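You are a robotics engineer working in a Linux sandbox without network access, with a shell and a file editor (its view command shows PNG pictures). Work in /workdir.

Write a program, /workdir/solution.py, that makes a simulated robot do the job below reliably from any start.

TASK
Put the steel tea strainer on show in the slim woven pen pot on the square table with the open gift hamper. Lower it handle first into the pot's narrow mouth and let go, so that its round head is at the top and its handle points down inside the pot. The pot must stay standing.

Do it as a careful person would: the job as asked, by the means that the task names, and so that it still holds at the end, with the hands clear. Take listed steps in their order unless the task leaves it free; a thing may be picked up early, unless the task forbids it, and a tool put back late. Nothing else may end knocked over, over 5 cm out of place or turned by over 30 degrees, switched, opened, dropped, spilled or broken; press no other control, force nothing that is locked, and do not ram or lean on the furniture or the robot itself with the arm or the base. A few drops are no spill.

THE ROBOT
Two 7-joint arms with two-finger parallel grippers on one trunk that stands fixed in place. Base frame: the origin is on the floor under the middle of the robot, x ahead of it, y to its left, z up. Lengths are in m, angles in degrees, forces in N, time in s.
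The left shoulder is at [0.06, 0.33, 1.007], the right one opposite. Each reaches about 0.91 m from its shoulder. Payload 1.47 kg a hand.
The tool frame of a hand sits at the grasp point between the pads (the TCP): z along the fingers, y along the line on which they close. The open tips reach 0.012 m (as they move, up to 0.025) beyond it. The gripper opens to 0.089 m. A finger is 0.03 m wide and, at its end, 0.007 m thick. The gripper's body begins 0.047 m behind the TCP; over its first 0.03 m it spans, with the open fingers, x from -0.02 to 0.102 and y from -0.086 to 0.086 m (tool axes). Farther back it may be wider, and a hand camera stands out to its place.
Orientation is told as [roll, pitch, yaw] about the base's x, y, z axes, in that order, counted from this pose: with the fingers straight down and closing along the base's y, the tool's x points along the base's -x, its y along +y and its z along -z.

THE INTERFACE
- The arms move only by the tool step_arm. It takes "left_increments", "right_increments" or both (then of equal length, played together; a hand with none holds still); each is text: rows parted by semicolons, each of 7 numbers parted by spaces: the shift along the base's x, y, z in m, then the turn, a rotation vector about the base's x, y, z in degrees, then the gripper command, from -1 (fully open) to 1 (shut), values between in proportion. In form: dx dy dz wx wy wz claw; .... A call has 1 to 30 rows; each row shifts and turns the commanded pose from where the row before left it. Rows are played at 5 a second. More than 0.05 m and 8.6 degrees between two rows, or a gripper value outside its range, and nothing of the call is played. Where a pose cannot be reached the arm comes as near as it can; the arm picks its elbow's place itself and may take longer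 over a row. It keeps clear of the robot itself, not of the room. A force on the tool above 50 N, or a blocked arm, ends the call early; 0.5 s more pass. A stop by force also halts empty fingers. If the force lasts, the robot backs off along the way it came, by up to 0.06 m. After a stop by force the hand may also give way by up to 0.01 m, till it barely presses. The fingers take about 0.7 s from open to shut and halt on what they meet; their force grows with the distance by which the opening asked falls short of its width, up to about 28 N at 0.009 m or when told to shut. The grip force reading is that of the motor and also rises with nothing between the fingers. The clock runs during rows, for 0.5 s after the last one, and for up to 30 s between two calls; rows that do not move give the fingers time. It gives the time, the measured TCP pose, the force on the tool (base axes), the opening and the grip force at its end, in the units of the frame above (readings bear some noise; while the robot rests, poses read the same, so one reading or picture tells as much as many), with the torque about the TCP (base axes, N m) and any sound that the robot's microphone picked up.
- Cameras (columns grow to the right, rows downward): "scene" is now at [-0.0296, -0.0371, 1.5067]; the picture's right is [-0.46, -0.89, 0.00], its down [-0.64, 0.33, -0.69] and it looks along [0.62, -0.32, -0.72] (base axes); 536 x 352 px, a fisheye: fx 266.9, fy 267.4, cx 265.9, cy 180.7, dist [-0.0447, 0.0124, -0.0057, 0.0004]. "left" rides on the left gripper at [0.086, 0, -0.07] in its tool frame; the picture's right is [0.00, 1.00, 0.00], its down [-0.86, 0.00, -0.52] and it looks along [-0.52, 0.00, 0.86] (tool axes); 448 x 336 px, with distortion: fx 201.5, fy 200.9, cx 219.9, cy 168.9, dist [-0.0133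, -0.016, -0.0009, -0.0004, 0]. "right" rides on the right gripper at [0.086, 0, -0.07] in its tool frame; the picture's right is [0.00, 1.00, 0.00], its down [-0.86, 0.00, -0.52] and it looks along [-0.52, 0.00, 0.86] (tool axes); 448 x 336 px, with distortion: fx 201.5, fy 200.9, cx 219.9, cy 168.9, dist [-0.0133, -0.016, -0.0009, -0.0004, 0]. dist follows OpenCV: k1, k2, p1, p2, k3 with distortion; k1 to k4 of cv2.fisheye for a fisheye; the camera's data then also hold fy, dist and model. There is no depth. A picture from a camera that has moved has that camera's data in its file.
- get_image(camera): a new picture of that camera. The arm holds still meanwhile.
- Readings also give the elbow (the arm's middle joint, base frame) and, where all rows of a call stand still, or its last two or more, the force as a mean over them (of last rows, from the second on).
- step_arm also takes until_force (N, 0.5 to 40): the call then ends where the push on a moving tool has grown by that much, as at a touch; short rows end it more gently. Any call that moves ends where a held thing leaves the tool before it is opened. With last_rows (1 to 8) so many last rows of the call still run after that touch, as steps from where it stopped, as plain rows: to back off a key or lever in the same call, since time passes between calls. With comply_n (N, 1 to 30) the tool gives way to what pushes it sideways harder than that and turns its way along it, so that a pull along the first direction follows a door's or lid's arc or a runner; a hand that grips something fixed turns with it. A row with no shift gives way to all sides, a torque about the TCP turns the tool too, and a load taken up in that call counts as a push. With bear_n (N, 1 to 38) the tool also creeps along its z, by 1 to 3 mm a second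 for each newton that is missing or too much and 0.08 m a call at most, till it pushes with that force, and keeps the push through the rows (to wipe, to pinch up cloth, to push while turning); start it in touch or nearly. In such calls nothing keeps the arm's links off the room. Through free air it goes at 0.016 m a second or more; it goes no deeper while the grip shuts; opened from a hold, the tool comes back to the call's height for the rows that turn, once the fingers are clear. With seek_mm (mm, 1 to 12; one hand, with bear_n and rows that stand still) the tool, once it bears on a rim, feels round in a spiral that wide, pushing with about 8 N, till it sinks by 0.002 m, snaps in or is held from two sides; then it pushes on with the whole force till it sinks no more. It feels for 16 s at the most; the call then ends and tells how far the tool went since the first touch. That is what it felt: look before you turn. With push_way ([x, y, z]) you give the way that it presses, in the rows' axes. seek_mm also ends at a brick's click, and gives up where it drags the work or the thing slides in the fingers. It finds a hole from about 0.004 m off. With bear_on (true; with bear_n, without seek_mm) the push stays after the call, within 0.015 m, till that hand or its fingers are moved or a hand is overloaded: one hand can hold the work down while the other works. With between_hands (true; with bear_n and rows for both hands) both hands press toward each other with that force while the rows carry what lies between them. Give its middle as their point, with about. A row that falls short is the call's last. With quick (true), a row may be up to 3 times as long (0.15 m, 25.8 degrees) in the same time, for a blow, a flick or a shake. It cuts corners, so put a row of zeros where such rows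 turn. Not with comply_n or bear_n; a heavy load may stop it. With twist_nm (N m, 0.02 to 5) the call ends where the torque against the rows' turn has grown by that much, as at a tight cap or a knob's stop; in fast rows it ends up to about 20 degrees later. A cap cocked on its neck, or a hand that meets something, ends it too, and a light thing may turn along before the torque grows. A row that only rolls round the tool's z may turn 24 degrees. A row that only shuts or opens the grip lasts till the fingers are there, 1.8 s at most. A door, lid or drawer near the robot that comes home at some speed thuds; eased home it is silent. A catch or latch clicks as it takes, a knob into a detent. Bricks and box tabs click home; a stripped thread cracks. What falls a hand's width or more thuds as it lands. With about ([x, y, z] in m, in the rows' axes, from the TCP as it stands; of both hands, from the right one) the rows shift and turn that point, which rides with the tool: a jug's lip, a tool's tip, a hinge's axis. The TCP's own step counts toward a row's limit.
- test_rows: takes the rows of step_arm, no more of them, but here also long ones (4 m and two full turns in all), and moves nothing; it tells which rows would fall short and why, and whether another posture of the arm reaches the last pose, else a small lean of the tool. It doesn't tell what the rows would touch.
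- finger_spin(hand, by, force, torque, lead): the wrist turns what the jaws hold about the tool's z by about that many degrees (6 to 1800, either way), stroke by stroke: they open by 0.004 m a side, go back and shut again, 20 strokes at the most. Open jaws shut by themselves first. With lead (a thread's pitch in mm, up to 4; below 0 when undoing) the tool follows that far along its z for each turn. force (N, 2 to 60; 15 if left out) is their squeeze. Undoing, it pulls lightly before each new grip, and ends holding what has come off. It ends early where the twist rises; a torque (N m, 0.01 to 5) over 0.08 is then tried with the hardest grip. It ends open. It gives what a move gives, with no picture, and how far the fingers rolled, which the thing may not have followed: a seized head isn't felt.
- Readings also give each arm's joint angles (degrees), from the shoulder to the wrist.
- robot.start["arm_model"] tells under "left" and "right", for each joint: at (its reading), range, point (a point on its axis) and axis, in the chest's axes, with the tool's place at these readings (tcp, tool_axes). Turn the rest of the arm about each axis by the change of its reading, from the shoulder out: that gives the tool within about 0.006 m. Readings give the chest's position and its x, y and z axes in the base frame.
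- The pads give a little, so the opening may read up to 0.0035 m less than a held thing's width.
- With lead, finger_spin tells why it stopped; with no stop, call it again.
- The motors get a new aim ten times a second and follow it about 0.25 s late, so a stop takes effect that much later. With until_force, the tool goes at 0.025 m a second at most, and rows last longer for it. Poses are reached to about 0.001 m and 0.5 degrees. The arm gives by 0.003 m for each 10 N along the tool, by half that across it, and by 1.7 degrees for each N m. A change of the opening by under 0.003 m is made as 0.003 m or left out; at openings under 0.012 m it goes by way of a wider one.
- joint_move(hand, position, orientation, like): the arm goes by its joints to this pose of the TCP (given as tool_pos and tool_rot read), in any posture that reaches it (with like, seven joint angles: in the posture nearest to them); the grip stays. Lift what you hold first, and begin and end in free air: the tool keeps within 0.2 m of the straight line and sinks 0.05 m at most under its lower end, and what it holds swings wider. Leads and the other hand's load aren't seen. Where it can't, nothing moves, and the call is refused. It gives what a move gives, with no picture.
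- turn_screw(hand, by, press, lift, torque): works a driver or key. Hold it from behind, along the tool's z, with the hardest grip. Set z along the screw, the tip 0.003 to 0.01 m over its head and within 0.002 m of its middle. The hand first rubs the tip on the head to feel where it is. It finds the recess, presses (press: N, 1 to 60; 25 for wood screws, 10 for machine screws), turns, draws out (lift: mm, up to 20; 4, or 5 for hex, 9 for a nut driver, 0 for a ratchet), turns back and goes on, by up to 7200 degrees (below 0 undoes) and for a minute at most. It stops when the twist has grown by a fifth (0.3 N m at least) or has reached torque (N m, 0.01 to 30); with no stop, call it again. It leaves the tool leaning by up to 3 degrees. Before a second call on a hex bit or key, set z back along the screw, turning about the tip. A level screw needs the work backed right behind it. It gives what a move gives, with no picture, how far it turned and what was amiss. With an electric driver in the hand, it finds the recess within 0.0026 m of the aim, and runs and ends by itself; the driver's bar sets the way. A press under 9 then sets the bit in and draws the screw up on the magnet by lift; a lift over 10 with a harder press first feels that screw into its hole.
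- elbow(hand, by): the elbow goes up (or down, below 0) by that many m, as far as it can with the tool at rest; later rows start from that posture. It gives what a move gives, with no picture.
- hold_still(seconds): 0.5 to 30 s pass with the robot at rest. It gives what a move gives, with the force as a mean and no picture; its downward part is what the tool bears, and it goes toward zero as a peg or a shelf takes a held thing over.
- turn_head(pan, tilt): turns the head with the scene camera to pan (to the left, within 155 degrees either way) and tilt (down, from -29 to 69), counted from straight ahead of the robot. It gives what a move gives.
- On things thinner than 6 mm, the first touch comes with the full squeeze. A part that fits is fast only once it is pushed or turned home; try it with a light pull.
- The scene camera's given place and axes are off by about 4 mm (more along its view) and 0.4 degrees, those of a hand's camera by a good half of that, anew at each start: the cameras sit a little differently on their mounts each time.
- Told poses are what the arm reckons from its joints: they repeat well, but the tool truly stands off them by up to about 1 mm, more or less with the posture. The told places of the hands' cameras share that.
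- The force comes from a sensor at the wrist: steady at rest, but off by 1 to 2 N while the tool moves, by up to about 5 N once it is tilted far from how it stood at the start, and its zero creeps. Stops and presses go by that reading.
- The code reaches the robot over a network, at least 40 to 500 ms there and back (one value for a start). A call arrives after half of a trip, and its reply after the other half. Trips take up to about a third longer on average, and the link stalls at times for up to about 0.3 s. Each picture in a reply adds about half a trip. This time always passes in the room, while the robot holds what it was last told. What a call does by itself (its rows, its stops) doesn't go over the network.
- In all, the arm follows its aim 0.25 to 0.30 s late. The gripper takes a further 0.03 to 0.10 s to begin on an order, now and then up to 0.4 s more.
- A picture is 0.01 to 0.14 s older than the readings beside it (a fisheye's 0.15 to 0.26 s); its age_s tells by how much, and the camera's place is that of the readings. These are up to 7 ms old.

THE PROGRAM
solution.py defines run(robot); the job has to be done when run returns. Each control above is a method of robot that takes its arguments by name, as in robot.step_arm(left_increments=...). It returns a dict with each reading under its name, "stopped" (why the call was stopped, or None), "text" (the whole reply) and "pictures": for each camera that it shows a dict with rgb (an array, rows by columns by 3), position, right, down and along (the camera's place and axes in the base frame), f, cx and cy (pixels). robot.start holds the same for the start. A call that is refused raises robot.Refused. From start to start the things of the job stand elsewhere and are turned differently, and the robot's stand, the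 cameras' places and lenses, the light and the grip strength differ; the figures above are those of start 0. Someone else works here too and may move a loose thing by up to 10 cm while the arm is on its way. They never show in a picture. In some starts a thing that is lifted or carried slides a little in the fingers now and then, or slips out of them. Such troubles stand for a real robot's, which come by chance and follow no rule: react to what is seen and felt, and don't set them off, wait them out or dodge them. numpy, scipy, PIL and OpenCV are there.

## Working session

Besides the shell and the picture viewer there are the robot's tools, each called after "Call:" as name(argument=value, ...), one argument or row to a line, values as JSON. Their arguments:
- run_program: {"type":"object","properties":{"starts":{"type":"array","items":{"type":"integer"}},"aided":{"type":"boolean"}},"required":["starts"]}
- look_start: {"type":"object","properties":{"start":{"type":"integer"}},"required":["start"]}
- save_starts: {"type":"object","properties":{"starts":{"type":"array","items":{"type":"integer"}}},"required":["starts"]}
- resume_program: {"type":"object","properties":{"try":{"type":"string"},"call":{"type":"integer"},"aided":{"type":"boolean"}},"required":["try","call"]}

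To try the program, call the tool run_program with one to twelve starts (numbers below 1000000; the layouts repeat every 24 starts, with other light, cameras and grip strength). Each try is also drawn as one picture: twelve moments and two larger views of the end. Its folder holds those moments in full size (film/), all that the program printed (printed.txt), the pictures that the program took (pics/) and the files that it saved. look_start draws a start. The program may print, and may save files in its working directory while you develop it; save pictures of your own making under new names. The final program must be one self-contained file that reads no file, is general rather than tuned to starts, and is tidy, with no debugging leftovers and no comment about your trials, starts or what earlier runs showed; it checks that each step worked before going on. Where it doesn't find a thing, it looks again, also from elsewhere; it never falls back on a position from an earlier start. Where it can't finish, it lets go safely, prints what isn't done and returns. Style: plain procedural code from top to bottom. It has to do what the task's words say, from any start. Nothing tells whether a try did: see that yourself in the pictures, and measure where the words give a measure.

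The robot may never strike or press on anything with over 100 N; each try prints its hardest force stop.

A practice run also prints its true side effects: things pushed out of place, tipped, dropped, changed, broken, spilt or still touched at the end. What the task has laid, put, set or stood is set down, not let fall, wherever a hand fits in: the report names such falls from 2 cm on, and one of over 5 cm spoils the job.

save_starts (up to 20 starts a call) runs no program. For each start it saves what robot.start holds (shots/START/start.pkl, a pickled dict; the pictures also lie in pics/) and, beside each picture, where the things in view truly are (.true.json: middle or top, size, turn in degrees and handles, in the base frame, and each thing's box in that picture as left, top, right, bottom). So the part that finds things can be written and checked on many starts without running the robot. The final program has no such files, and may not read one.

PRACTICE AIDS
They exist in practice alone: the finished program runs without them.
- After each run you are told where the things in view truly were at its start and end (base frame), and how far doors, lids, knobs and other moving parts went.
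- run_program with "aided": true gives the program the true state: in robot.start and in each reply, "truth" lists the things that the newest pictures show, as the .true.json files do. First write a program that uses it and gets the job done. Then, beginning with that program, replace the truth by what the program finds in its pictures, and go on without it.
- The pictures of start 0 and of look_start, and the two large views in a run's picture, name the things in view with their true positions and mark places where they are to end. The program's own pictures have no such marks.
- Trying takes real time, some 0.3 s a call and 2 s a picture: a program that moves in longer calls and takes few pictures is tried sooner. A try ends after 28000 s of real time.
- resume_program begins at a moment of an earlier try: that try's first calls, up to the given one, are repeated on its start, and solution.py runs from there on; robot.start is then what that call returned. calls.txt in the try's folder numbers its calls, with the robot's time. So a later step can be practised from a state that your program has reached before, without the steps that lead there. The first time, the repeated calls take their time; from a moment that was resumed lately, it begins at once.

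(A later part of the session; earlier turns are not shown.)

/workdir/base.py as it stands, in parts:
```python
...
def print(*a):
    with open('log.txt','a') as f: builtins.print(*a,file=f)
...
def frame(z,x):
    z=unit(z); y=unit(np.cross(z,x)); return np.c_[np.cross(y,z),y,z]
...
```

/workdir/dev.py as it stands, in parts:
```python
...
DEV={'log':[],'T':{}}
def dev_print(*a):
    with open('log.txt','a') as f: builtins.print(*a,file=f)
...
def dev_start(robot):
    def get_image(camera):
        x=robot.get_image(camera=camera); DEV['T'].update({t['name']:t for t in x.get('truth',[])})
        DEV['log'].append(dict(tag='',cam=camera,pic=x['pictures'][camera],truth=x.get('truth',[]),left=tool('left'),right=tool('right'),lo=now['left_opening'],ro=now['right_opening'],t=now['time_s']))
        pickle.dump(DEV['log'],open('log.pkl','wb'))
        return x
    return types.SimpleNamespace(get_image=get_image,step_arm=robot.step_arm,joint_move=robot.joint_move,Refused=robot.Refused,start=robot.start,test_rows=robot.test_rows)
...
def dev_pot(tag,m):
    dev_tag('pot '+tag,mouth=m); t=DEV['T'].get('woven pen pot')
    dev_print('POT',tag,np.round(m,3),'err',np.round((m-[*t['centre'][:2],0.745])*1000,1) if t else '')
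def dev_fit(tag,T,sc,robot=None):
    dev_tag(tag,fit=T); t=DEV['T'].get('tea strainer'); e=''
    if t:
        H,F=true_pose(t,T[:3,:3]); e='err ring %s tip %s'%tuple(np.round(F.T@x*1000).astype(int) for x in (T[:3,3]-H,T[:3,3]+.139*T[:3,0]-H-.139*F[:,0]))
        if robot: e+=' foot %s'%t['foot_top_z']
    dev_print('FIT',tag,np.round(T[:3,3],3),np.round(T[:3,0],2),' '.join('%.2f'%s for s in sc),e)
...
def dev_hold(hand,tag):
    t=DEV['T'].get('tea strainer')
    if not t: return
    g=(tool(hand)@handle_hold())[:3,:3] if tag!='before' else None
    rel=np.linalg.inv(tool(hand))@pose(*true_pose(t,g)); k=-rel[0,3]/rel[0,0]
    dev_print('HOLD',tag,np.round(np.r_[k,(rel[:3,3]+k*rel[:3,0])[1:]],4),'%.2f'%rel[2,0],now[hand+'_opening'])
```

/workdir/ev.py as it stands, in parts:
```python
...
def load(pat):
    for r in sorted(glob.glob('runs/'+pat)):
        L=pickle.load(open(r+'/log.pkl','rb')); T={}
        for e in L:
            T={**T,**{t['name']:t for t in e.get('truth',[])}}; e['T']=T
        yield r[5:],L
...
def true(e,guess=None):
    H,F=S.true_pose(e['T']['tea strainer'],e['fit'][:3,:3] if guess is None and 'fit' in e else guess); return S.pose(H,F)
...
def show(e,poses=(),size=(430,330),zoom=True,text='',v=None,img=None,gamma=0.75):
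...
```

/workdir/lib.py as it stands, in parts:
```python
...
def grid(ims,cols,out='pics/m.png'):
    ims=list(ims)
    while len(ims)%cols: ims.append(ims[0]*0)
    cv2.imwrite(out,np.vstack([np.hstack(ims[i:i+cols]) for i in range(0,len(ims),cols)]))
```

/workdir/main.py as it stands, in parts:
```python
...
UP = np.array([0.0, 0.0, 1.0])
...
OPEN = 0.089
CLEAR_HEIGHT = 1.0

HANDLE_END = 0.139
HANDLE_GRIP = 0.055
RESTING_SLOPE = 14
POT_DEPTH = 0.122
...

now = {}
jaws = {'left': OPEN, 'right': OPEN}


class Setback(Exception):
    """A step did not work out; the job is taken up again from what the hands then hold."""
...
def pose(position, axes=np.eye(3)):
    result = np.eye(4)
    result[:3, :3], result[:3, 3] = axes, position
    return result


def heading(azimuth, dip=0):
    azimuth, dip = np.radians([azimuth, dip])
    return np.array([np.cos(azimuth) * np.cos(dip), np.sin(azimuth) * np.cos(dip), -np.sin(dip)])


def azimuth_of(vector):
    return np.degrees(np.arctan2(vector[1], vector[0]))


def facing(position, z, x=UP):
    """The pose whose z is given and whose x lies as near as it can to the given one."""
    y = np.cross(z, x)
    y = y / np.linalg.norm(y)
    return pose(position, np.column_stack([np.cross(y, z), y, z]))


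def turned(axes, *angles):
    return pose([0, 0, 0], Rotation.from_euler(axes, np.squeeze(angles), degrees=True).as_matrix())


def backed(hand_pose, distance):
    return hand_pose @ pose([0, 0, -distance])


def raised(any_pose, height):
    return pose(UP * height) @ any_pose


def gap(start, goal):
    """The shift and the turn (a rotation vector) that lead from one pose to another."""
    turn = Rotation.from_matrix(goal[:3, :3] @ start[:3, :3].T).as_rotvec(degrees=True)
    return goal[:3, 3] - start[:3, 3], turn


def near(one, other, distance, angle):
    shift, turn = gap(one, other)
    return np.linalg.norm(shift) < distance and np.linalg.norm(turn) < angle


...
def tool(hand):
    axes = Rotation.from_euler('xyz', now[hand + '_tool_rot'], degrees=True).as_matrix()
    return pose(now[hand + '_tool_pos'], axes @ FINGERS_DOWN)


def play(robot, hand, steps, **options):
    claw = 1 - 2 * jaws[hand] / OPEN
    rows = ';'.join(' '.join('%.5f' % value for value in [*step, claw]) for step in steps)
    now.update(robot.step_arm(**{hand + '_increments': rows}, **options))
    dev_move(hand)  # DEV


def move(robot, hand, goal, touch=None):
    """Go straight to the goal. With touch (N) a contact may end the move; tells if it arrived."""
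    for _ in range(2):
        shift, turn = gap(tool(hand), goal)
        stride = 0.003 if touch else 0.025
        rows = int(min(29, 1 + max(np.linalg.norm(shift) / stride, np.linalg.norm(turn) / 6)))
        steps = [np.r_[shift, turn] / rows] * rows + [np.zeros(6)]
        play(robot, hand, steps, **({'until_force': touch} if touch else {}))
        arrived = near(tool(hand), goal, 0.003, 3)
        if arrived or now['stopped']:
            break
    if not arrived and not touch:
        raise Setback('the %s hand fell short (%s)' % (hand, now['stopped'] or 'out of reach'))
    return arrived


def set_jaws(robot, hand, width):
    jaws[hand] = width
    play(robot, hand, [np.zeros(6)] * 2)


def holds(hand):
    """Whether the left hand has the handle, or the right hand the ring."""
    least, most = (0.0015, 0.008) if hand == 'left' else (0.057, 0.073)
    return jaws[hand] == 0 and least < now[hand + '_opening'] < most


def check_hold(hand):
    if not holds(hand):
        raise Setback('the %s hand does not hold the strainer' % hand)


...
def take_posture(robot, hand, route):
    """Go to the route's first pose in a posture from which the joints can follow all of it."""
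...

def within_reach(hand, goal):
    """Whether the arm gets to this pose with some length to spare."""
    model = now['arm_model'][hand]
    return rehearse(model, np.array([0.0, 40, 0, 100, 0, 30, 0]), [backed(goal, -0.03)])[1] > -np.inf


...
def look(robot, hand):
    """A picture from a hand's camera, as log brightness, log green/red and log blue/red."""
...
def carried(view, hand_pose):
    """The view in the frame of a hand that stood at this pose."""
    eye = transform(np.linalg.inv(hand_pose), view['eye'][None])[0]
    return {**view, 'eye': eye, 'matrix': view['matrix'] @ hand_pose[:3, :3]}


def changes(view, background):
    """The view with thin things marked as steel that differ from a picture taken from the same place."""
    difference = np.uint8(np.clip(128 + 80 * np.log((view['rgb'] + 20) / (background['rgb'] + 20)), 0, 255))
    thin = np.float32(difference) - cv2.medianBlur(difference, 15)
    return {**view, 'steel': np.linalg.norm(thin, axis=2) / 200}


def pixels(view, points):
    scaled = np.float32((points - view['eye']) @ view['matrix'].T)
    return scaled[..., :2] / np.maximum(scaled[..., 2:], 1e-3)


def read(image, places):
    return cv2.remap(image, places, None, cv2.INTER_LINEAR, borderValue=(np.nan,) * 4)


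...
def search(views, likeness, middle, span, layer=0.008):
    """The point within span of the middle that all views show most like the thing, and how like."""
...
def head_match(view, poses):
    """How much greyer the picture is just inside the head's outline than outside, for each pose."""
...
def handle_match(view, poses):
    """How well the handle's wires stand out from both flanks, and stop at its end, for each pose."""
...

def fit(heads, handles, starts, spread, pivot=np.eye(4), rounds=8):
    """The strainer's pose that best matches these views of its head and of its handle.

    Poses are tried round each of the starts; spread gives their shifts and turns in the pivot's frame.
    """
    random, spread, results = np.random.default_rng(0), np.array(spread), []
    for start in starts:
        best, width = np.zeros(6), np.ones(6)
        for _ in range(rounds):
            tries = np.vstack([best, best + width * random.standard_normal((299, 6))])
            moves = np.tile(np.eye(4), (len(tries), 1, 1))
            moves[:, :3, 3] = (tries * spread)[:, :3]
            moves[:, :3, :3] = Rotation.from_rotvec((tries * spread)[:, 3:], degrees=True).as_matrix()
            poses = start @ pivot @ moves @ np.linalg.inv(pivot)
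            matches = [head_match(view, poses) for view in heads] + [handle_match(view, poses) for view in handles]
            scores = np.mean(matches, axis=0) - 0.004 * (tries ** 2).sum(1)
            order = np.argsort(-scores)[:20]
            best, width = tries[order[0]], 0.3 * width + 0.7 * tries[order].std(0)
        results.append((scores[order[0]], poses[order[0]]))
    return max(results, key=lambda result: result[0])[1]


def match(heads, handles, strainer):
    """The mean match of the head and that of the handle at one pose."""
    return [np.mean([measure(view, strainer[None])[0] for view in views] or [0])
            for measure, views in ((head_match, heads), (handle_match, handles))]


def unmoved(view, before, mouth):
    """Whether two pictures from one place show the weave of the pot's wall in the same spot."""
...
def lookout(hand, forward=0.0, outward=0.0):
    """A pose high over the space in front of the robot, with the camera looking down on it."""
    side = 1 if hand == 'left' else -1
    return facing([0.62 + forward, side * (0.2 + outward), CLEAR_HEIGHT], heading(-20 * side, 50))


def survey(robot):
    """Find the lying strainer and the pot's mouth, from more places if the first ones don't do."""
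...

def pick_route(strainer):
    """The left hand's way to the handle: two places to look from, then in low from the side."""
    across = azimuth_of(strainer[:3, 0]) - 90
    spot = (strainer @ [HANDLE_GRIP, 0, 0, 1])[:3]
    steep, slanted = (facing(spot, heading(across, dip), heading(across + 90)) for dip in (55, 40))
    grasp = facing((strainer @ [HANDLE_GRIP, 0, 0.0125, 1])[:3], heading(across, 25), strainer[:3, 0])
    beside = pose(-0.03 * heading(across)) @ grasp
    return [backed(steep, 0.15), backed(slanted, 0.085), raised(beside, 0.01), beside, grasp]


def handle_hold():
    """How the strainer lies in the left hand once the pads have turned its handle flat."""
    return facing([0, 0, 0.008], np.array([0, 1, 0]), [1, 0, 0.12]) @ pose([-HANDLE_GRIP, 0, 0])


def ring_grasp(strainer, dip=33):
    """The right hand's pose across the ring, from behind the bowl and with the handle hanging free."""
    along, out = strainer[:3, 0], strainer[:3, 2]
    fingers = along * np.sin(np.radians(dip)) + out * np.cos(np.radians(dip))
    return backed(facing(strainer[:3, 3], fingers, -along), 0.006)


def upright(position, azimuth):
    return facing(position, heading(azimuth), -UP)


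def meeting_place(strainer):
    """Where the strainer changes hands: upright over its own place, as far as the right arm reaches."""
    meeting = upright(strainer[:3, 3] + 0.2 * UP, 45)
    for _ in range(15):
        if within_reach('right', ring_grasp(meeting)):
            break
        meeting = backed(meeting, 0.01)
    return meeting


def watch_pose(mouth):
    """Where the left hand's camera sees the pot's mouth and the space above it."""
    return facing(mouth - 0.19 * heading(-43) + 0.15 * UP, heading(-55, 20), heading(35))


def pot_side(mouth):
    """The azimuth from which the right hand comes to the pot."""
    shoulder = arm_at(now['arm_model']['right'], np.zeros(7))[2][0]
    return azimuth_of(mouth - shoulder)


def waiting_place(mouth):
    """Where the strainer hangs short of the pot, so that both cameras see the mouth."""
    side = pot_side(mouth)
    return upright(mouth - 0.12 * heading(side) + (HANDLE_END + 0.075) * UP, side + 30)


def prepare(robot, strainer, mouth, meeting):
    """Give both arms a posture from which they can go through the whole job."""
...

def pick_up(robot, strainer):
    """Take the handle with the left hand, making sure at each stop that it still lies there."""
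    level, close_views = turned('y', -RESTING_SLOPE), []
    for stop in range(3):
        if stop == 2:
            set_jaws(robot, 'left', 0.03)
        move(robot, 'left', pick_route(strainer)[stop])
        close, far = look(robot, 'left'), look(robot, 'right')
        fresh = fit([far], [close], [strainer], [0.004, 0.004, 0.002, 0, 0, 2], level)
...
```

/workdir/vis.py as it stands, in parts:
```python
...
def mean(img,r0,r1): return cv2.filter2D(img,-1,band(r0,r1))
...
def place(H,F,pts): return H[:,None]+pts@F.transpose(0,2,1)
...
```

```bash
cd /workdir && tail -18 runs/017_start8/calls.txt | head -10; cat > x1.py <<'EOF'

def run(robot):
    now.update(robot.start); robot=dev_start(robot)
    jaws['right']=0
    def rep(tag):
        look(robot,'left'); p=DEV['T']['woven pen pot']; s=DEV['T']['tea strainer']
        dev_print('REP',tag,np.round(tool('right')[:3,3],4),now['right_force'],p['centre'],p['yaw'],p['tilt'],s['centre'],s['foot_top_z'])
    T=tool('right'); dev_print('REP',np.round(T,2)); T[:2,3]=[0.8405,-0.2156]
    for z in (0.79,0.78,0.775,0.771,0.7678,0.7698):
        T[2,3]=z; move(robot,'right',T,touch=3); rep(z)
    for w in (0.072,0.078,0.085):
        set_jaws(robot,'right',w); rep(w)
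    for k in range(4):
        move(robot,'right',raised(backed(tool('right'),0.01),0.002)); rep('back')
EOF
cat main.py dev.py x1.py > solution.py
```

```text
58 103.5 s step_arm
59 103.7 s get_image
60 104.2 s get_image
61 108.8 s step_arm
62 109.1 s get_image
63 109.6 s get_image
64 116.7 s step_arm
65 117.9 s step_arm
66 119.3 s step_arm
67 121.3 s step_arm
```

Call:
resume_program(
  try="017_start8",
  call=63,
  aided=true,
)

```text
start 8: the program ran to its end; ended at 137 s after 26 calls; force stops 0; side effects: none; picture: runs/022_start8/film.png
truly, at the start (base frame, m): tea strainer middle [0.803, -0.025, 0.65], turned -135.0 degrees; woven pen pot middle [0.849, -0.219, 0.683], turned -135.0 degrees; agarbatti stick middle [0.743, -0.148, 0.712], turned -135.0 degrees
truly, at the end (base frame, m): tea strainer middle [0.849, -0.233, 0.719], turned 123.0 degrees; woven pen pot middle [0.849, -0.229, 0.682], turned -143.0 degrees; agarbatti stick middle [0.744, -0.152, 0.712], turned -137.0 degrees; incense box middle [0.902, -0.3, 0.737], turned -143.0 degrees; snack jar middle [0.964, -0.173, 0.726], turned -146.0 degrees; incense holder middle [0.737, -0.158, 0.641], turned -137.0 degrees; oval woven mat middle [0.796, -0.065, 0.623], turned -137.0 degrees; spice jar middle [1.02, -0.126, 0.725], turned -154.0 degrees; snack jar middle [0.981, -0.046, 0.718], turned -162.0 degrees; hamper insert middle [1.007, -0.083, 0.654], turned -102.0 degrees; incense box middle [1.049, -0.071, 0.756], turned -115.0 degrees; hamper box middle [1.033, -0.088, 0.672], turned -102.0 degrees; display table middle [0.944, -0.126, 0.31], turned -135.0 degrees; snack jar middle [0.995, 0.03, 0.717], turned -170.0 degrees; hamper lid middle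 [1.122, -0.107, 0.763], turned -102.0 degrees; snack jar middle [1.059, -0.004, 0.736], turned -178.0 degrees
```

```bash
cd /workdir && grep -A3 -m1 REP runs/022*/log.txt; grep REP runs/022*/log.txt | tail -13; python3 - <<'EOF'
import ev,numpy as np,solution as S
for n,L in ev.load('022*'):
    ims=[]
    for i in (1,4,5,8,10,12):
        e=L[i]; T=S.upright(np.array([0.849,-0.219,0.80]),8)
        T=T@S.pose([0,0,0]); ims.append(ev.show(e,[T],size=(430,400),text=str(i)))
    ev.grid(ims,3)
EOF
```

```text
REP [[ 0.56  0.11  0.82  0.84]
 [-0.11 -0.97  0.21 -0.22]
 [ 0.82 -0.2  -0.54  0.86]
 [ 0.    0.    0.    1.  ]]
REP 0.79 [ 0.8404 -0.2158  0.7904] [3.7, -1.7, -1.3] [0.849, -0.219, 0.683] -135.0 0 [0.848, -0.215, 0.743] [0.648, 0.838]
REP 0.78 [ 0.8405 -0.2148  0.7797] [3.5, -1.7, -2.0] [0.849, -0.219, 0.683] -135.0 0 [0.848, -0.214, 0.733] [0.637, 0.828]
REP 0.775 [ 0.8401 -0.2159  0.7755] [3.3, -1.6, -1.7] [0.849, -0.219, 0.683] -135.0 0 [0.848, -0.215, 0.728] [0.633, 0.823]
REP 0.771 [ 0.8404 -0.2159  0.7704] [3.6, -2.1, -2.0] [0.849, -0.219, 0.683] -135.0 0 [0.848, -0.215, 0.723] [0.628, 0.819]
REP 0.7678 [ 0.8405 -0.2155  0.7683] [3.6, -1.7, -2.3] [0.849, -0.219, 0.683] -135.0 0 [0.848, -0.215, 0.721] [0.626, 0.817]
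REP 0.7698 [ 0.8404 -0.2157  0.7696] [3.7, -1.6, -2.1] [0.849, -0.219, 0.683] -135.0 0 [0.848, -0.215, 0.722] [0.627, 0.818]
REP 0.072 [ 0.8405 -0.2154  0.7697] [3.5, -1.7, -1.7] [0.852, -0.222, 0.682] -142.0 0 [0.855, -0.216, 0.721] [0.625, 0.816]
REP 0.078 [ 0.8405 -0.2154  0.7698] [3.6, -1.6, -1.6] [0.851, -0.223, 0.683] -141.0 1 [0.853, -0.218, 0.721] [0.626, 0.817]
REP 0.085 [ 0.8405 -0.2154  0.7698] [3.6, -1.5, -1.7] [0.85, -0.229, 0.682] -141.0 0 [0.852, -0.223, 0.72] [0.625, 0.816]
REP back [ 0.8326 -0.2179  0.7769] [3.3, -1.9, -1.5] [0.849, -0.229, 0.682] -143.0 0 [0.849, -0.233, 0.719] [0.619, 0.819]
REP back [ 0.8242 -0.2199  0.7842] [3.5, -1.6, -1.7] [0.849, -0.229, 0.682] -143.0 0 [0.849, -0.233, 0.719] [0.619, 0.819]
REP back [ 0.816  -0.2216  0.7918] [3.6, -1.6, -1.4] [0.849, -0.229, 0.682] -143.0 0 [0.849, -0.233, 0.719] [0.619, 0.819]
REP back [ 0.8081 -0.2239  0.7988] [3.0, -2.0, -1.5] [0.849, -0.229, 0.682] -143.0 0 [0.849, -0.233, 0.719] [0.619, 0.819]
```

View /workdir/pics/m.png

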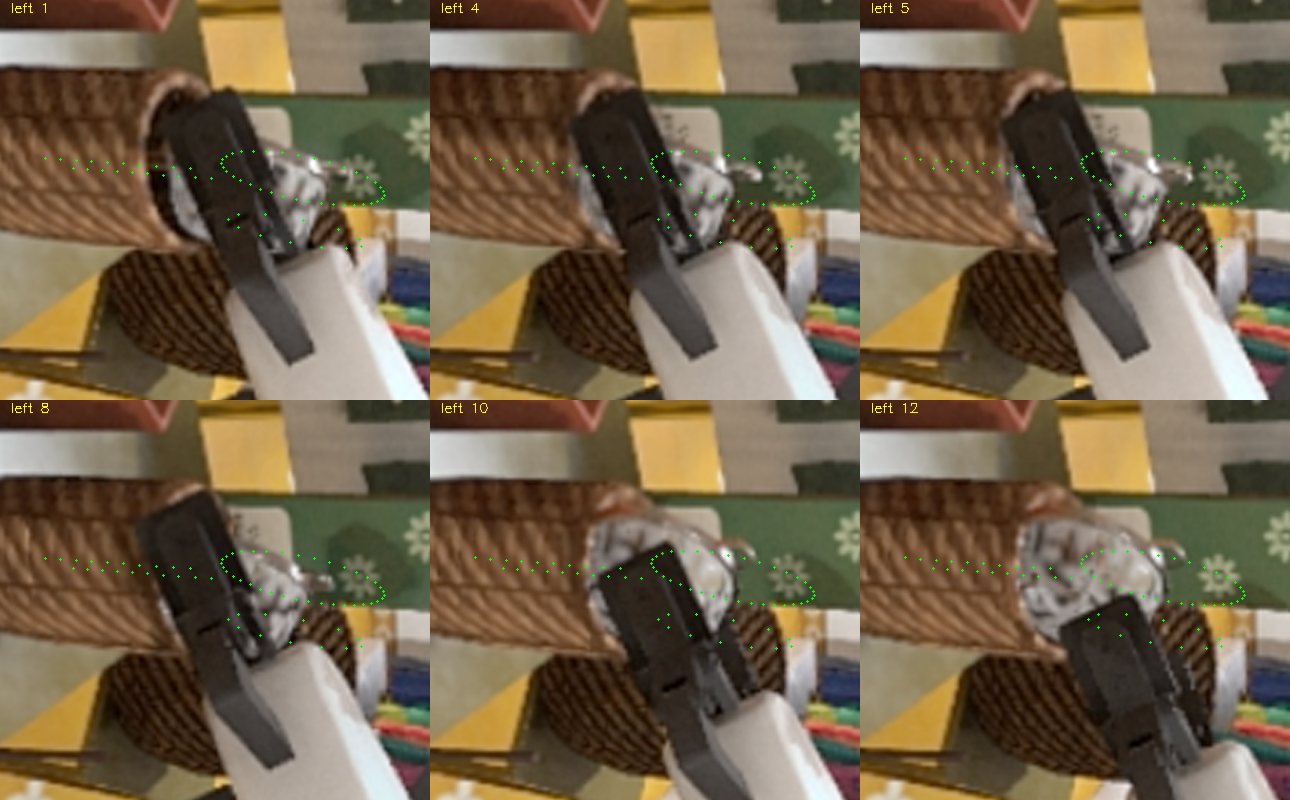

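```bash
cd /workdir && cp main.py main_v2.py && python3 - <<'EOF'
s=open('main.py').read()
def rep(a,b):
    global s
    assert s.count(a)==1,a
    s=s.replace(a,b)
def between(a,b,new):
    global s
    i=s.index(a); j=s.index(b,i) if b else len(s)
    s=s[:i]+new+s[j:]
rep("HANDLE_GRIP = 0.055","HANDLE_GRIP = 0.053")
rep("""now = {}
jaws = {'left': OPEN, 'right': OPEN}
""","""now = {}  # the newest readings
jaws = {'left': OPEN, 'right': OPEN}  # the opening asked of each hand
grips = {}  # the strainer's pose in the frame of each hand that holds it
""")
between("def move(robot","def set_jaws",'''def move(robot, hand, goal, touch=None):
    """Go straight to the goal and tell if the hand arrived.

    With touch (N), a contact that is felt twice at the same place ends the move.
    """
    for _ in range(4):
        start = tool(hand)
        shift, turn = gap(start, goal)
        stride = 0.003 if touch else 0.025
        rows = int(min(29, 1 + max(np.linalg.norm(shift) / stride, np.linalg.norm(turn) / 6)))
        steps = [np.r_[shift, turn] / rows] * rows + [np.zeros(6)]
        play(robot, hand, steps, **({'until_force': touch} if touch else {}))
        if jaws[hand] == 0:
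            check_hold(hand)
        if near(tool(hand), goal, 0.003, 3):
            return True
        if near(tool(hand), start, 0.002, 1) or (now['stopped'] and not touch):
            break
    if not touch:
        raise Setback('the %s hand fell short (%s)' % (hand, now['stopped'] or 'out of reach'))
    return False


''')
rep('''"""Whether the left hand has the handle, or the right hand the ring."""
    least, most = (0.0015, 0.008)''','''"""Whether the left hand has the handle or the rim, or the right hand the whole ring."""
    least, most = (0.0015, 0.011)''')
rep('''def within_reach(hand, goal):
    """Whether the arm gets to this pose with some length to spare."""''','''def within_reach(hand, goal, spare):
    """Whether the arm gets to this pose with so much length to spare."""''')
rep("[backed(goal, -0.03)]","[backed(goal, -spare)]")
rep("within_reach('right', ring_grasp(meeting))","within_reach('right', ring_grasp(meeting), 0.03)")
between("def changes(view","def pixels",'''def changes(view, background):
    """The view with thin things marked as steel that differ from a picture taken from the same place."""
    difference = np.uint8(np.clip(128 + 80 * np.log((view['rgb'] + 20) / (background['rgb'] + 20)), 0, 255))
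    thin = np.float32(difference) - cv2.medianBlur(difference, 15)
    return {**view, 'steel': np.linalg.norm(thin, axis=2) / 200}


def moved_between(first, first_pose, second, second_pose):
    """Two pictures from one place of a hand that moved, each set off against the other, in its frame."""
    return [carried(changes(first, second), first_pose), carried(changes(second, first), second_pose)]


''')
between("def fit(heads","def match(heads",'''def fit(heads, handles, starts, spread, pivot=np.eye(4), rounds=8):
    """The strainer's pose that best matches these views of its head and of its handle.

    Poses are tried round each of the starts; spread gives their shifts and turns in the pivot's frame.
    Each round narrows the tries and drops the worse starts.
    """
    random, spread = np.random.default_rng(0), np.array(spread)
    searches = [(start, np.zeros(6), np.ones(6)) for start in starts]
    for _ in range(rounds):
        results = []
        for start, best, width in searches:
            tries = np.vstack([best, best + width * random.standard_normal((299, 6))])
            moves = np.tile(np.eye(4), (len(tries), 1, 1))
            moves[:, :3, 3] = (tries * spread)[:, :3]
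            moves[:, :3, :3] = Rotation.from_rotvec((tries * spread)[:, 3:], degrees=True).as_matrix()
            poses = start @ pivot @ moves @ np.linalg.inv(pivot)
            matches = [head_match(view, poses) for view in heads] + [handle_match(view, poses) for view in handles]
            scores = np.mean(matches, axis=0) - 0.004 * (tries ** 2).sum(1)
            order = np.argsort(-scores)[:20]
            narrowed = (start, tries[order[0]], 0.3 * width + 0.7 * tries[order].std(0))
            results.append((scores[order[0]], poses[order[0]], narrowed))
        results.sort(key=lambda result: -result[0])
        searches = [result[2] for result in results[:2 + len(results) // 2]]
    return results[0][1]


''')
between("def pick_route","def ring_grasp",'''def pick_route(strainer):
    """The left hand's way to the handle: two places to look from, then in low from the side."""
    across = azimuth_of(strainer[:3, 0]) - 90
    spot = (strainer @ [HANDLE_GRIP, 0, 0, 1])[:3]
    steep, slanted = (facing(spot, heading(across, dip), heading(across + 90)) for dip in (55, 40))
    grasp = facing((strainer @ [HANDLE_GRIP, 0.002, 0.0132, 1])[:3], heading(across, 32), strainer[:3, 0])
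    beside = pose(-0.028 * heading(across)) @ grasp
    return [backed(steep, 0.15), backed(slanted, 0.085), raised(beside, 0.01), beside, grasp]


def handle_hold():
    """How the strainer lies in the left hand once the pads have turned its handle flat."""
    return facing([0, 0, 0.011], np.array([0, 1, 0]), [1, 0, 0.17]) @ pose([-HANDLE_GRIP, 0, 0])


def rim_pinch(strainer):
    """The left hand's pose with one finger in the bowl and the other outside it."""
    across = azimuth_of(strainer[:3, 0]) - 90
    return backed(facing((strainer @ [0, 0.033, 0, 1])[:3], heading(across, 58), strainer[:3, 0]), 0.011)


''')
between("def pick_up(robot",None,'''def close_in(robot, strainer, stops):
    """Take the left hand through the first stops of its way, making sure that the strainer still lies there."""
    level, close_views = turned('y', -RESTING_SLOPE), []
    for stop in range(stops):
        if stop == 2:
            set_jaws(robot, 'left', 0.03)
        move(robot, 'left', pick_route(strainer)[stop])
        close, far = look(robot, 'left'), look(robot, 'right')
        fresh = fit([far], [close], [strainer], [0.004, 0.004, 0.002, 0, 0, 2], level)
        head, handle = match([far], [close], fresh)
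        dev_fit('stop %d' % stop, fresh, (head, handle))  # DEV
        if head < 0.3 or handle < -0.1 or not near(fresh, strainer, 0.012, 8):
            raise Setback('the strainer is not where it was')
        close_views.append(close)
        strainer = fit(close_views[:2] + [far], close_views, [fresh], [0.003, 0.003, 0.003, 0, 0, 2], level)
        dev_fit('  all', strainer, match(close_views[:2], close_views, strainer))  # DEV
    return strainer


def draw_closer(robot, strainer):
    """Pinch the rim with the left hand and bring the strainer so near that its handle can be taken."""
    pinch, grasp = rim_pinch(strainer), pick_route(strainer)[-1]
    take_posture(robot, 'left', [lookout('left')] + pick_route(strainer)[:2] + [backed(pinch, 0.04), pinch])
    pulls = [pose(distance * strainer[:3, 1]) for distance in (0.02, 0.03, 0.04, 0.05, 0.06)]
    pull = next((pull for pull in pulls if within_reach('left', pull @ grasp, 0.03)), pulls[-1])
    pinch = rim_pinch(close_in(robot, strainer, 2))
    set_jaws(robot, 'left', 0.03)
    move(robot, 'left', backed(pinch, 0.04))
    if not move(robot, 'left', pinch, touch=4):
        raise Setback('the left hand does not get to the rim')
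    set_jaws(robot, 'left', 0)
    check_hold('left')
    move(robot, 'left', raised(pinch, 0.007))
    move(robot, 'left', pull @ raised(pinch, 0.007))
    move(robot, 'left', pull @ pinch, touch=4)
    set_jaws(robot, 'left', 0.03)
    withdraw(robot)


def pick_up(robot, strainer):
    """Feel for the ground beside the handle, slide the lower finger under it, grip and lift."""
    above, beside, grasp = pick_route(close_in(robot, strainer, 3))[2:]
    move(robot, 'left', above)
    move(robot, 'left', raised(beside, -0.01), touch=2.5)
    ground = max(tool('left')[2, 3] - beside[2, 3], -0.006)
    dev_print('ground %.4f' % ground)  # DEV
    move(robot, 'left', raised(beside, ground + 0.004))
    move(robot, 'left', raised(grasp, ground + 0.001), touch=4)
    dev_hold('left', 'before')  # DEV
    set_jaws(robot, 'left', 0)
    check_hold('left')
    grips['left'] = handle_hold()
    move(robot, 'left', raised(tool('left'), 0.06))
    dev_hold('left', 'lifted')  # DEV


def measure_offer(heads, handles, swings):
    """Update how the strainer lies in the left hand, in which it may have slid or swung by these angles."""
    grip = pose([HANDLE_GRIP, 0, 0])
    guesses = [grips['left'] @ grip @ turned('z', swing) @ np.linalg.inv(grip) for swing in swings]
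    spread = [0.006, 0.006 if handles else 0.002, 0.002, 0, 0, 7]
    hold = fit(heads, handles, guesses, spread, grip)
    dev_fit('offer', tool('left') @ hold, [match([v], [], hold)[0] for v in heads] + [match([], [v], hold)[1] for v in handles])  # DEV
    if match(heads[-1:], [], hold)[0] < 0.35:
        raise Setback('the strainer is not to be seen in the left hand')
    grips['left'] = hold


def hand_over(robot, meeting):
    """Hold the strainer upright with the left hand and take it by the ring with the right."""
    offer = meeting @ np.linalg.inv(handle_hold())
    move(robot, 'left', backed(offer, 0.025))
    move(robot, 'right', backed(ring_grasp(meeting, 15), 0.09))
    first, first_pose = look(robot, 'right'), tool('left')
    move(robot, 'left', offer)
    views = moved_between(first, first_pose, look(robot, 'right'), tool('left'))
    measure_offer(views, views, range(-75, 76, 10))
    lean = gap(tool('left') @ grips['left'], meeting)[1] @ meeting[:3, 2]
    dev_print('lean %.0f' % lean)  # DEV
    if abs(lean) > 70:
        raise Setback('the strainer has swung round in the left hand')
    if abs(lean) > 12:
        move(robot, 'left', meeting @ turned('z', -0.6 * lean) @ np.linalg.inv(grips['left']))
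    for distance in (0.06, 0.03, 0):
        goal = backed(ring_grasp(tool('left') @ grips['left']), distance)
        if not move(robot, 'right', goal, touch=5 if distance < 0.05 else None):
            raise Setback('the right hand met something on its way to the ring')
        measure_offer([carried(look(robot, 'right'), tool('left'))], [], (-15, 0, 15))
    move(robot, 'right', ring_grasp(tool('left') @ grips['left']), touch=5)
    set_jaws(robot, 'right', 0)
    check_hold('right')
    grips['right'] = np.linalg.inv(ring_grasp(np.eye(4)))
    set_jaws(robot, 'left', 0.04)
    move(robot, 'left', backed(tool('left'), 0.08))
    move(robot, 'right', raised(tool('right'), 0.1))


def carry(robot, strainer, touch=None):
    """Bring the strainer to this pose with the right hand."""
    return move(robot, 'right', strainer @ np.linalg.inv(grips['right']), touch)


def find_pot(robot, mouth):
    """Carry the strainer up to the pot and set the left hand to watch: the mouth and the left's view."""
    carry(robot, waiting_place(mouth))
    move(robot, 'left', raised(tool('left'), max(0, mouth[2] + 0.16 - tool('left')[2, 3])))
    jaws['left'] = OPEN
    views = []
    for height in (0, 0.06):
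        move(robot, 'left', raised(watch_pose(mouth), height))
        views += [look(robot, 'right'), look(robot, 'left')]
        mouth_match, found = search(views, like_mouth, mouth, [0.17, 0.17, 0.012], 0.003)
        dev_pot('close %.2f' % mouth_match, found)  # DEV
        if mouth_match > 0.25:
            return found, views[-1]
    raise Setback('the pot is not to be seen')


def measure_hold(robot, side_views):
    """Update how the strainer sits in the right hand, from its own camera and the left one's side views."""
    own = [carried(look(robot, 'right'), tool('right'))]
    guesses = [grips['right'] @ turned('yz', pitch, roll) for pitch in range(-32, 33, 8) for roll in (-12, 0, 12)]
    hold = fit(own, side_views, guesses, [0.003, 0.001, 0.003, 3, 4, 5])
    dev_fit('hold', tool('right') @ hold, match(own, [], hold)[:1] + [match([], [v], hold)[1] for v in side_views])  # DEV
    if match([], side_views[-1:], hold)[1] < 0.15:
        raise Setback('the handle is not to be seen below the right hand')
    if not near(hold, np.linalg.inv(ring_grasp(np.eye(4))), 0.02, 30):
        raise Setback('the strainer sits askew in the right hand')
    grips['right'] = hold


def lower_into_pot(robot, mouth, first):
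    """Guide the handle's tip through the mouth, lower it to the pot's floor and open the hand."""
    over, first_pose = upright(mouth, pot_side(mouth)), tool('right')
    for tip_height in (0.05, 0.03, 0.012, -0.015):
        if not carry(robot, raised(over, HANDLE_END + tip_height), touch=3 if tip_height < 0.02 else None):
            raise Setback('the handle met something at the mouth')
        view = look(robot, 'left')
        if not unmoved(view, first, mouth):
            raise Setback('the pot is not where it was')
        measure_hold(robot, moved_between(first, first_pose, view, tool('right')))
        tip = tool('right') @ grips['right'] @ [HANDLE_END, 0, 0, 1]
        if tip_height < 0.02 and np.linalg.norm(tip[:2] - mouth[:2]) > 0.016:
            raise Setback('the handle is not over the middle of the mouth')
    finger_sag = 0.035 * abs(tool('right')[2, 1])  # a hand that is rolled has one finger nearer the rim
    goal = raised(over, HANDLE_END - POT_DEPTH + 0.003 + finger_sag)
    if not carry(robot, goal, touch=2.5):
        move(robot, 'right', raised(tool('right'), 0.004))
    dev_fit('down', tool('right') @ grips['right'], [finger_sag], robot)  # DEV
    if not near(tool('right') @ grips['right'], goal, 0.016, 5):
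        raise Setback('the handle does not go down into the pot')
    set_jaws(robot, 'right', 0.085)


def stands_in_pot(robot, mouth):
    """With the right hand open and drawn back, whether the cameras show the head on top of the pot."""
    set_jaws(robot, 'right', 0.085)
    standing = upright(mouth + (HANDLE_END - POT_DEPTH) * UP, pot_side(mouth))
    for distance in (0.1, 0.04):
        move(robot, 'right', raised(backed(tool('right'), distance), 0.02))
        views = [look(robot, hand) for hand in jaws]
        strainer = fit(views, [], [standing], [0.004, 0.008, 0.008, 20, 8, 8], pose([HANDLE_END, 0, 0]), rounds=10)
        dev_fit('end', strainer, [match([v], [], strainer)[0] for v in views])  # DEV
        if match(views, [], strainer)[0] > 0.35:
            return True
    return False


def withdraw(robot):
    """Bring both hands up and clear, an empty one backing out first."""
    for hand in sorted(jaws, key=holds):
        if not holds(hand):
            set_jaws(robot, hand, max(jaws[hand], 0.03 if hand == 'left' else 0.085))
            if tool(hand)[2, 3] < CLEAR_HEIGHT - 0.05:
                move(robot, hand, backed(tool(hand), 0.07), touch=15)
        move(robot, hand, raised(tool(hand), max(0, CLEAR_HEIGHT - 0.04 - tool(hand)[2, 3])), touch=15)


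def put_back(robot, strainer, meeting):
    """Lay a held strainer down where it was found; the right hand first gives it back to the left."""
    if holds('right') and not holds('left'):
        offer = meeting @ np.linalg.inv(handle_hold())
        jaws['left'] = 0.05
        move(robot, 'left', backed(offer, 0.08))
        carry(robot, raised(meeting, 0.1))
        carry(robot, meeting)
        move(robot, 'left', offer, touch=5)
        set_jaws(robot, 'left', 0)
        check_hold('left')
    if holds('right'):
        set_jaws(robot, 'right', 0.085)
        move(robot, 'right', backed(tool('right'), 0.12))
    if holds('left'):
        beside, grasp = pick_route(strainer)[3:]
        move(robot, 'left', raised(grasp, 0.08))
        move(robot, 'left', grasp, touch=3)
        set_jaws(robot, 'left', 0.03)
        move(robot, 'left', pose(beside[:3, 3] - grasp[:3, 3]) @ raised(tool('left'), 0.004))
    withdraw(robot)


def run(robot):
    now.update(robot.start)
    robot = dev_start(robot)  # DEV
    strainer = mouth = meeting = None
    for attempt in range(ATTEMPTS + 1):
        try:
            if attempt:
                if mouth is not None and not holds('right') and near(tool('right'), pose(mouth), 0.2, 360):
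                    pass
                withdraw(robot)
            if attempt and attempt % 3 == 0:
                put_back(robot, strainer, meeting)
            if attempt == ATTEMPTS:
                break
            if not holds('left') and not holds('right'):
                strainer, mouth = survey(robot)
                if not within_reach('left', pick_route(strainer)[-1], 0.015):
                    draw_closer(robot, strainer)
                    strainer, mouth = survey(robot)
                meeting = meeting_place(strainer)
                prepare(robot, strainer, mouth, meeting)
                pick_up(robot, strainer)
            if not holds('right'):
                hand_over(robot, meeting)
            mouth, view = find_pot(robot, mouth)
            try:
                lower_into_pot(robot, mouth, view)
            except Setback:
                if holds('right'):
                    raise
            if not stands_in_pot(robot, mouth):
                raise Setback('the strainer is not to be seen in the pot')
            withdraw(robot)
            print('The strainer stands in the pen pot.')
            return
        except Setback as setback:
            print('Setback:', setback)
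            dev_print('SETBACK', setback)  # DEV
    print('Not done: the strainer is not in the pen pot.')
''')
rep('''                if mouth is not None and not holds('right') and near(tool('right'), pose(mouth), 0.2, 360):
                    pass
''','')
rep("CLEAR_HEIGHT = 1.0\n","CLEAR_HEIGHT = 1.0\nATTEMPTS = 9\n")
open('main.py','w').write(s)
EOF
cat main.py dev.py > solution.py; python3 -c "import solution"; cat > sm.sh <<'EOF'
#!/bin/bash
# compact summary of runs
for r in runs/$1; do echo "== $r"; grep -v '^  [lr] \|^posture\|weave 0.[789]\|FIT   all' $r/log.txt | sed -E 's/FIT (stop .|offer|hold|down|end|survey [0-9.]+) \[[^]]*\] \[[^]]*\]/\1/; s/err ring//; s/ +/ /g; s/\[ /[/g' | cut -c1-110 | tr '\n' '|' ; echo; done
EOF
chmod +x sm.sh
```

```text
(no output)
```

Call:
run_program(
  starts=[10,11,21,8],
  aided=true,
)

```text
start 10: the program ran to its end; ended at 131 s after 78 calls; force stops 0; side effects: none; picture: runs/023_start10/film.png
truly, at the start (base frame, m): tea strainer middle [0.636, 0.07, 0.65], turned -135.0 degrees; woven pen pot middle [0.67, -0.129, 0.683], turned -54.0 degrees; agarbatti stick middle [0.576, -0.053, 0.712], turned -135.0 degrees; incense box middle [0.735, -0.206, 0.737], turned -143.0 degrees; snack jar middle [0.828, 0.125, 0.717], turned -170.0 degrees; snack jar middle [0.814, 0.048, 0.718], turned -162.0 degrees; oval woven mat middle [0.626, 0.035, 0.623], turned -135.0 degrees; incense box middle [0.882, 0.024, 0.756], turned -115.0 degrees; snack jar middle [0.892, 0.091, 0.736], turned -178.0 degrees; incense holder middle [0.57, -0.059, 0.641], turned -135.0 degrees; snack jar middle [0.797, -0.078, 0.726], turned -146.0 degrees; spice jar middle [0.853, -0.032, 0.725], turned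 -154.0 degrees; hamper insert middle [0.84, 0.012, 0.654], turned -102.0 degrees
truly, at the end (base frame, m): tea strainer middle [0.683, -0.125, 0.72], turned -147.0 degrees; woven pen pot middle [0.67, -0.129, 0.682], turned -54.0 degrees; agarbatti stick middle [0.577, -0.053, 0.712], turned -135.0 degrees; incense box middle [0.735, -0.206, 0.737], turned -143.0 degrees; incense holder middle [0.57, -0.059, 0.641], turned -135.0 degrees; oval woven mat middle [0.626, 0.034, 0.623], turned -135.0 degrees; snack jar middle [0.797, -0.078, 0.726], turned -146.0 degrees; snack jar middle [0.814, 0.048, 0.718], turned -162.0 degrees; snack jar middle [0.828, 0.125, 0.717], turned -170.0 degrees; spice jar middle [0.853, -0.032, 0.725], turned -154.0 degrees; incense box middle [0.882, 0.024, 0.756], turned -115.0 degrees
The strainer stands in the pen pot.

start 11: the program ran to its end; ended at 227 s after 113 calls; force stops 0; side effects: none; picture: runs/023_start11/film.png
truly, at the start (base frame, m): tea strainer middle [0.822, 0.027, 0.65], turned -135.0 degrees; woven pen pot middle [0.868, -0.167, 0.683], turned -135.0 degrees; agarbatti stick middle [0.762, -0.096, 0.712], turned -135.0 degrees; incense holder middle [0.756, -0.102, 0.641], turned -135.0 degrees
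truly, at the end (base frame, m): tea strainer middle [0.867, -0.166, 0.721], turned -150.0 degrees; woven pen pot middle [0.867, -0.167, 0.682], turned -135.0 degrees; agarbatti stick middle [0.762, -0.096, 0.712], turned -135.0 degrees; incense box middle [0.921, -0.249, 0.737], turned -143.0 degrees; incense holder middle [0.756, -0.103, 0.641], turned -135.0 degrees; snack jar middle [0.983, -0.121, 0.726], turned -146.0 degrees; oval woven mat middle [0.812, -0.009, 0.623], turned -135.0 degrees; snack jar middle [1.0, 0.005, 0.718], turned -162.0 degrees; snack jar middle [1.014, 0.082, 0.717], turned -170.0 degrees; spice jar middle [1.039, -0.075, 0.725], turned -154.0 degrees; incense box middle [1.068, -0.019, 0.756], turned -115.0 degrees
The strainer stands in the pen pot.

start 21: the program ran to its end; ended at 127 s after 78 calls; force stops 0; side effects: none; picture: runs/023_start21/film.png
truly, at the start (base frame, m): tea strainer middle [0.605, 0.314, 0.65], turned -135.0 degrees; woven pen pot middle [0.604, 0.076, 0.683], turned -141.0 degrees; agarbatti stick middle [0.546, 0.191, 0.712], turned -135.0 degrees; incense box middle [0.704, 0.038, 0.737], turned -143.0 degrees; oval woven mat middle [0.595, 0.279, 0.623], turned -135.0 degrees; snack jar middle [0.783, 0.292, 0.718], turned -162.0 degrees; snack jar middle [0.798, 0.369, 0.717], turned -170.0 degrees; incense holder middle [0.539, 0.185, 0.641], turned -135.0 degrees; snack jar middle [0.767, 0.166, 0.726], turned -146.0 degrees; incense box middle [0.852, 0.268, 0.756], turned -115.0 degrees; snack jar middle [0.862, 0.335, 0.736], turned -178.0 degrees; spice jar middle [0.823, 0.212, 0.725], turned -154.0 degrees
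truly, at the end (base frame, m): tea strainer middle [0.609, 0.078, 0.72], turned -101.0 degrees; woven pen pot middle [0.604, 0.076, 0.682], turned -141.0 degrees; agarbatti stick middle [0.546, 0.191, 0.712], turned -135.0 degrees; incense box middle [0.704, 0.038, 0.737], turned -143.0 degrees; incense holder middle [0.54, 0.185, 0.641], turned -135.0 degrees; oval woven mat middle [0.596, 0.278, 0.623], turned -135.0 degrees; snack jar middle [0.767, 0.166, 0.726], turned -146.0 degrees; snack jar middle [0.783, 0.292, 0.718], turned -162.0 degrees
The strainer stands in the pen pot.

start 8: the program ran to its end; ended at 213 s after 113 calls; force stops 0; side effects: none; picture: runs/023_start8/film.png
truly, at the start (base frame, m): tea strainer middle [0.803, -0.025, 0.65], turned -135.0 degrees; woven pen pot middle [0.849, -0.219, 0.683], turned -135.0 degrees; agarbatti stick middle [0.743, -0.148, 0.712], turned -135.0 degrees
truly, at the end (base frame, m): tea strainer middle [0.85, -0.22, 0.72], turned -178.0 degrees; woven pen pot middle [0.849, -0.219, 0.682], turned -135.0 degrees; agarbatti stick middle [0.743, -0.147, 0.712], turned -136.0 degrees; incense box middle [0.902, -0.3, 0.737], turned -143.0 degrees; incense holder middle [0.737, -0.154, 0.641], turned -136.0 degrees; snack jar middle [0.964, -0.173, 0.726], turned -146.0 degrees; oval woven mat middle [0.794, -0.061, 0.623], turned -136.0 degrees; snack jar middle [0.981, -0.046, 0.718], turned -162.0 degrees; snack jar middle [0.995, 0.03, 0.717], turned -170.0 degrees; spice jar middle [1.02, -0.126, 0.725], turned -154.0 degrees; incense box middle [1.049, -0.071, 0.756], turned -115.0 degrees; snack jar middle [1.059, -0.004, 0.736], turned -178.0 degrees
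The strainer stands in the pen pot.
```

```bash
cd /workdir && ./sm.sh '023*'
```

```text
== runs/023_start10
POT survey 0.67 [0.67 -0.125 0.748] err [0. 4. 3.]|survey 0.80 0.59 0.66 [2 2 1] tip [2 0 1]|stop 0 0.68 0.77 [1 1 2] tip [1 0 2]|stop 1 0.59 0.41 [-2 2 0] tip [-2 -4 0]|stop 2 0.60 0.46 [-1 3 -1] tip [-2 -7 -1]|ground -0.0015|HOLD before [0.0558 -0.0098 0.0109] 0.12 0.0296|HOLD lifted [0.0566 -0.0008 0.0167] 0.06 0.0027|offer 0.73 0.74 0.13 0.47 [-2 1 -3] tip [-2 1 -2]|lean -6|offer 0.72 [-1 1 0] tip [-1 3 -1]|offer 0.74 [-2 1 -1] tip [-2 -1 -2]|offer 0.60 [-2 1 -1] tip [-2 -4 -1]|POT close 0.61 [0.668 -0.127 0.748] err [-2. 2. 3.]|hold 0.36 0.76 0.73 [-2 0 2] tip [-2 0 0]|hold 0.28 0.72 0.51 [3 -2 2] tip [3 0 1]|hold 0.33 0.80 0.36 [5 0 3] tip [5 -2 -1]|hold 0.35 0.39 0.26 [6 -2 3] tip [6 -3 -3]|down 0.00 [6 -1 3] tip [6 -4 -2] foot [0.634, 0.825]|end 0.68 0.81 [-1 2 -1] tip [-1 -2 6]|
== runs/023_start11
POT survey 0.64 [0.862 -0.164 0.748] err [-6. 3. 3.]|survey 0.79 0.54 0.43 [0 1 -6] tip [0 0 -6]|stop 0 0.52 0.71 [-4 -2 -2] tip [-4 -4 -2]|stop 1 0.58 0.37 [-1 1 -1] tip [-2 -7 0]|POT survey 0.64 [0.862 -0.164 0.748] err [-6. 3. 3.]|survey 0.83 0.58 0.23 [-3 4 0] tip [-3 2 0]|stop 0 0.50 0.66 [-1 -4 0] tip [-1 -2 0]|stop 1 0.52 0.69 [-4 -4 2] tip [-4 -1 2]|stop 2 0.52 0.77 [-6 -3 0] tip [-6 -7 0]|ground -0.0044|HOLD before [0.0522 -0.0083 0.0106] 0.12 0.0303|HOLD lifted [0.0526 -0.0004 0.0124] 0.01 0.0027|offer 0.68 0.75 0.36 0.00 [5 1 3] tip [5 3 1]|lean -12|offer 0.62 [7 2 2] tip [7 5 0]|offer 0.67 [8 2 1] tip [8 0 0]|offer 0.52 [8 2 0] tip [8 -8 0]|POT close 0.64 [0.863 -0.163 0.754] err [-5. 4. 9.]|hold 0.49 0.74 0.67 [6 2 -1] tip [6 -4 -2]|hold 0.52 0.78 0.66 [7 1 -1] tip [7 -2 -2]|hold 0.52 0.76 0.42 [9 0 -1] tip [9 1 -2]|hold 0.49 0.41 0.43 [9 1 -1]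 tip [9 1 -3]|down 0.00 [9 1 -3] tip [9 1 -2] foot [0.641, 0.831]|end 0.51 0.65 [-3 6 -4] tip [-4 -2 3]|
== runs/023_start21
POT survey 0.41 [0.61 0.073 0.748] err [6. -3. 3.]|survey 0.84 0.47 0.39 [1 -9 4] tip [1 -9 4]|stop 0 0.49 0.79 [4 -3 3] tip [4 -2 3]|stop 1 0.45 0.75 [-1 -4 1] tip [-1 -3 1]|stop 2 0.43 0.73 [-2 -3 2] tip [-2 -2 2]|ground -0.0011|HOLD before [0.0587 -0.0094 0.0108] 0.19 0.0296|HOLD lifted [0.0598 -0.0002 0.0155] 0.17 0.0033|offer 0.66 0.70 0.37 0.37 [-1 4 -1] tip [-1 1 0]|lean -1|offer 0.76 [0 4 1] tip [0 0 2]|offer 0.71 [1 3 0] tip [1 -2 1]|offer 0.63 [-2 4 0] tip [-3 -6 1]|POT close 0.73 [0.605 0.08 0.751] err [1. 4. 6.]|hold 0.43 0.17 0.75 [-6 -1 3] tip [-7 13 9]|hold 0.30 0.41 0.71 [-3 -3 2] tip [-3 -6 5]|hold 0.33 0.58 0.82 [-1 -4 0] tip [-1 -6 5]|hold 0.33 0.41 0.57 [2 -5 2] tip [2 -6 5]|down 0.00 [3 -6 6] tip [3 -3 4] foot [0.631, 0.822]|end 0.79 0.61 [-4 1 1] tip [-5 -15 10]|
== runs/023_start8
POT survey 0.70 [0.85 -0.215 0.748] err [1. 4. 3.]|survey 0.66 0.61 0.48 [4 0 3] tip [4 -3 3]|stop 0 0.65 0.77 [3 1 0] tip [3 1 0]|stop 1 0.66 0.70 [1 1 -2] tip [1 -3 -2]|POT survey 0.69 [0.85 -0.215 0.748] err [1. 4. 3.]|survey 0.73 0.65 0.40 [4 -4 -2] tip [4 -2 2]|stop 0 0.67 0.48 [3 -1 -2] tip [3 1 3]|stop 1 0.69 0.56 [3 -1 -2] tip [3 0 3]|stop 2 0.65 0.83 [2 -2 -3] tip [2 -1 2]|ground 0.0005|HOLD before [0.0557 -0.0095 0.0117] 0.13 0.0304|HOLD lifted [0.0565 -0.0005 0.0148] 0.06 0.0028|offer 0.58 0.72 0.16 -0.15 [1 2 1] tip [-1 -16 3]|lean 1|offer 0.70 [1 0 0] tip [0 -14 2]|offer 0.70 [-1 1 -2] tip [-3 -22 1]|offer 0.63 [0 1 -2] tip [-1 -15 0]|POT close 0.67 [0.851 -0.217 0.745] err [2. 2. 0.]|hold 0.26 0.81 0.81 [4 0 1] tip [4 0 5]|hold 0.30 0.87 0.61 [4 -1 3] tip [4 -2 5]|hold 0.24 0.79 0.64 [11 -2 3] tip [11 -1 5]|hold 0.32 0.66 0.57 [11 0 2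] tip [11 0 5]|down 0.00 [12 -2 2] tip [12 1 4] foot [0.637, 0.828]|end 0.71 0.67 [2 1 0] tip [2 6 2]|
```

```bash
cd /workdir && cat > t.py <<'EOF'
import ev,numpy as np,solution as S,cv2
ims=[]
for n,L in ev.load('023*'):
    E=[e for e in L if e['tag']=='offer'][:2]; v=[ev.view(e) for e in E]
    T=ev.true(E[1]); F=E[1]['fit']
    ch=S.changes(v[1],v[0])['steel']; g=cv2.cvtColor(np.uint8(np.clip(ch*600,0,255)),cv2.COLOR_GRAY2BGR)
    V=S.moved_between(v[0],E[0]['left'],v[1],E[1]['left']); h=np.linalg.inv(E[1]['left'])@T
    print(n,[round(float(S.match([],[x],h)[1]),2) for x in V],np.round(h[:3,:3],2).tolist())
    ims.append([ev.show(E[1],[T,F],size=(320,330),text=n),ev.show(E[1],[T],size=(320,330),img=g)])
ev.grid([a[0] for a in ims]+[a[1] for a in ims],4)
EOF
python3 t.py
```

```text
023_start10 [-0.19, 0.12] [[1.0, 0.06, 0.0], [-0.01, 0.08, 1.0], [0.06, -0.99, 0.08]]
023_start11 [0.05, -0.57] [[1.0, -0.03, -0.01], [0.01, 0.12, 0.99], [-0.02, -0.99, 0.12]]
023_start21 [-0.18, -0.21] [[0.99, 0.14, 0.02], [-0.01, -0.1, 0.99], [0.14, -0.98, -0.1]]
023_start8 [-0.01, -0.04] [[1.0, 0.06, 0.0], [-0.01, 0.08, 1.0], [0.06, -1.0, 0.08]]
```

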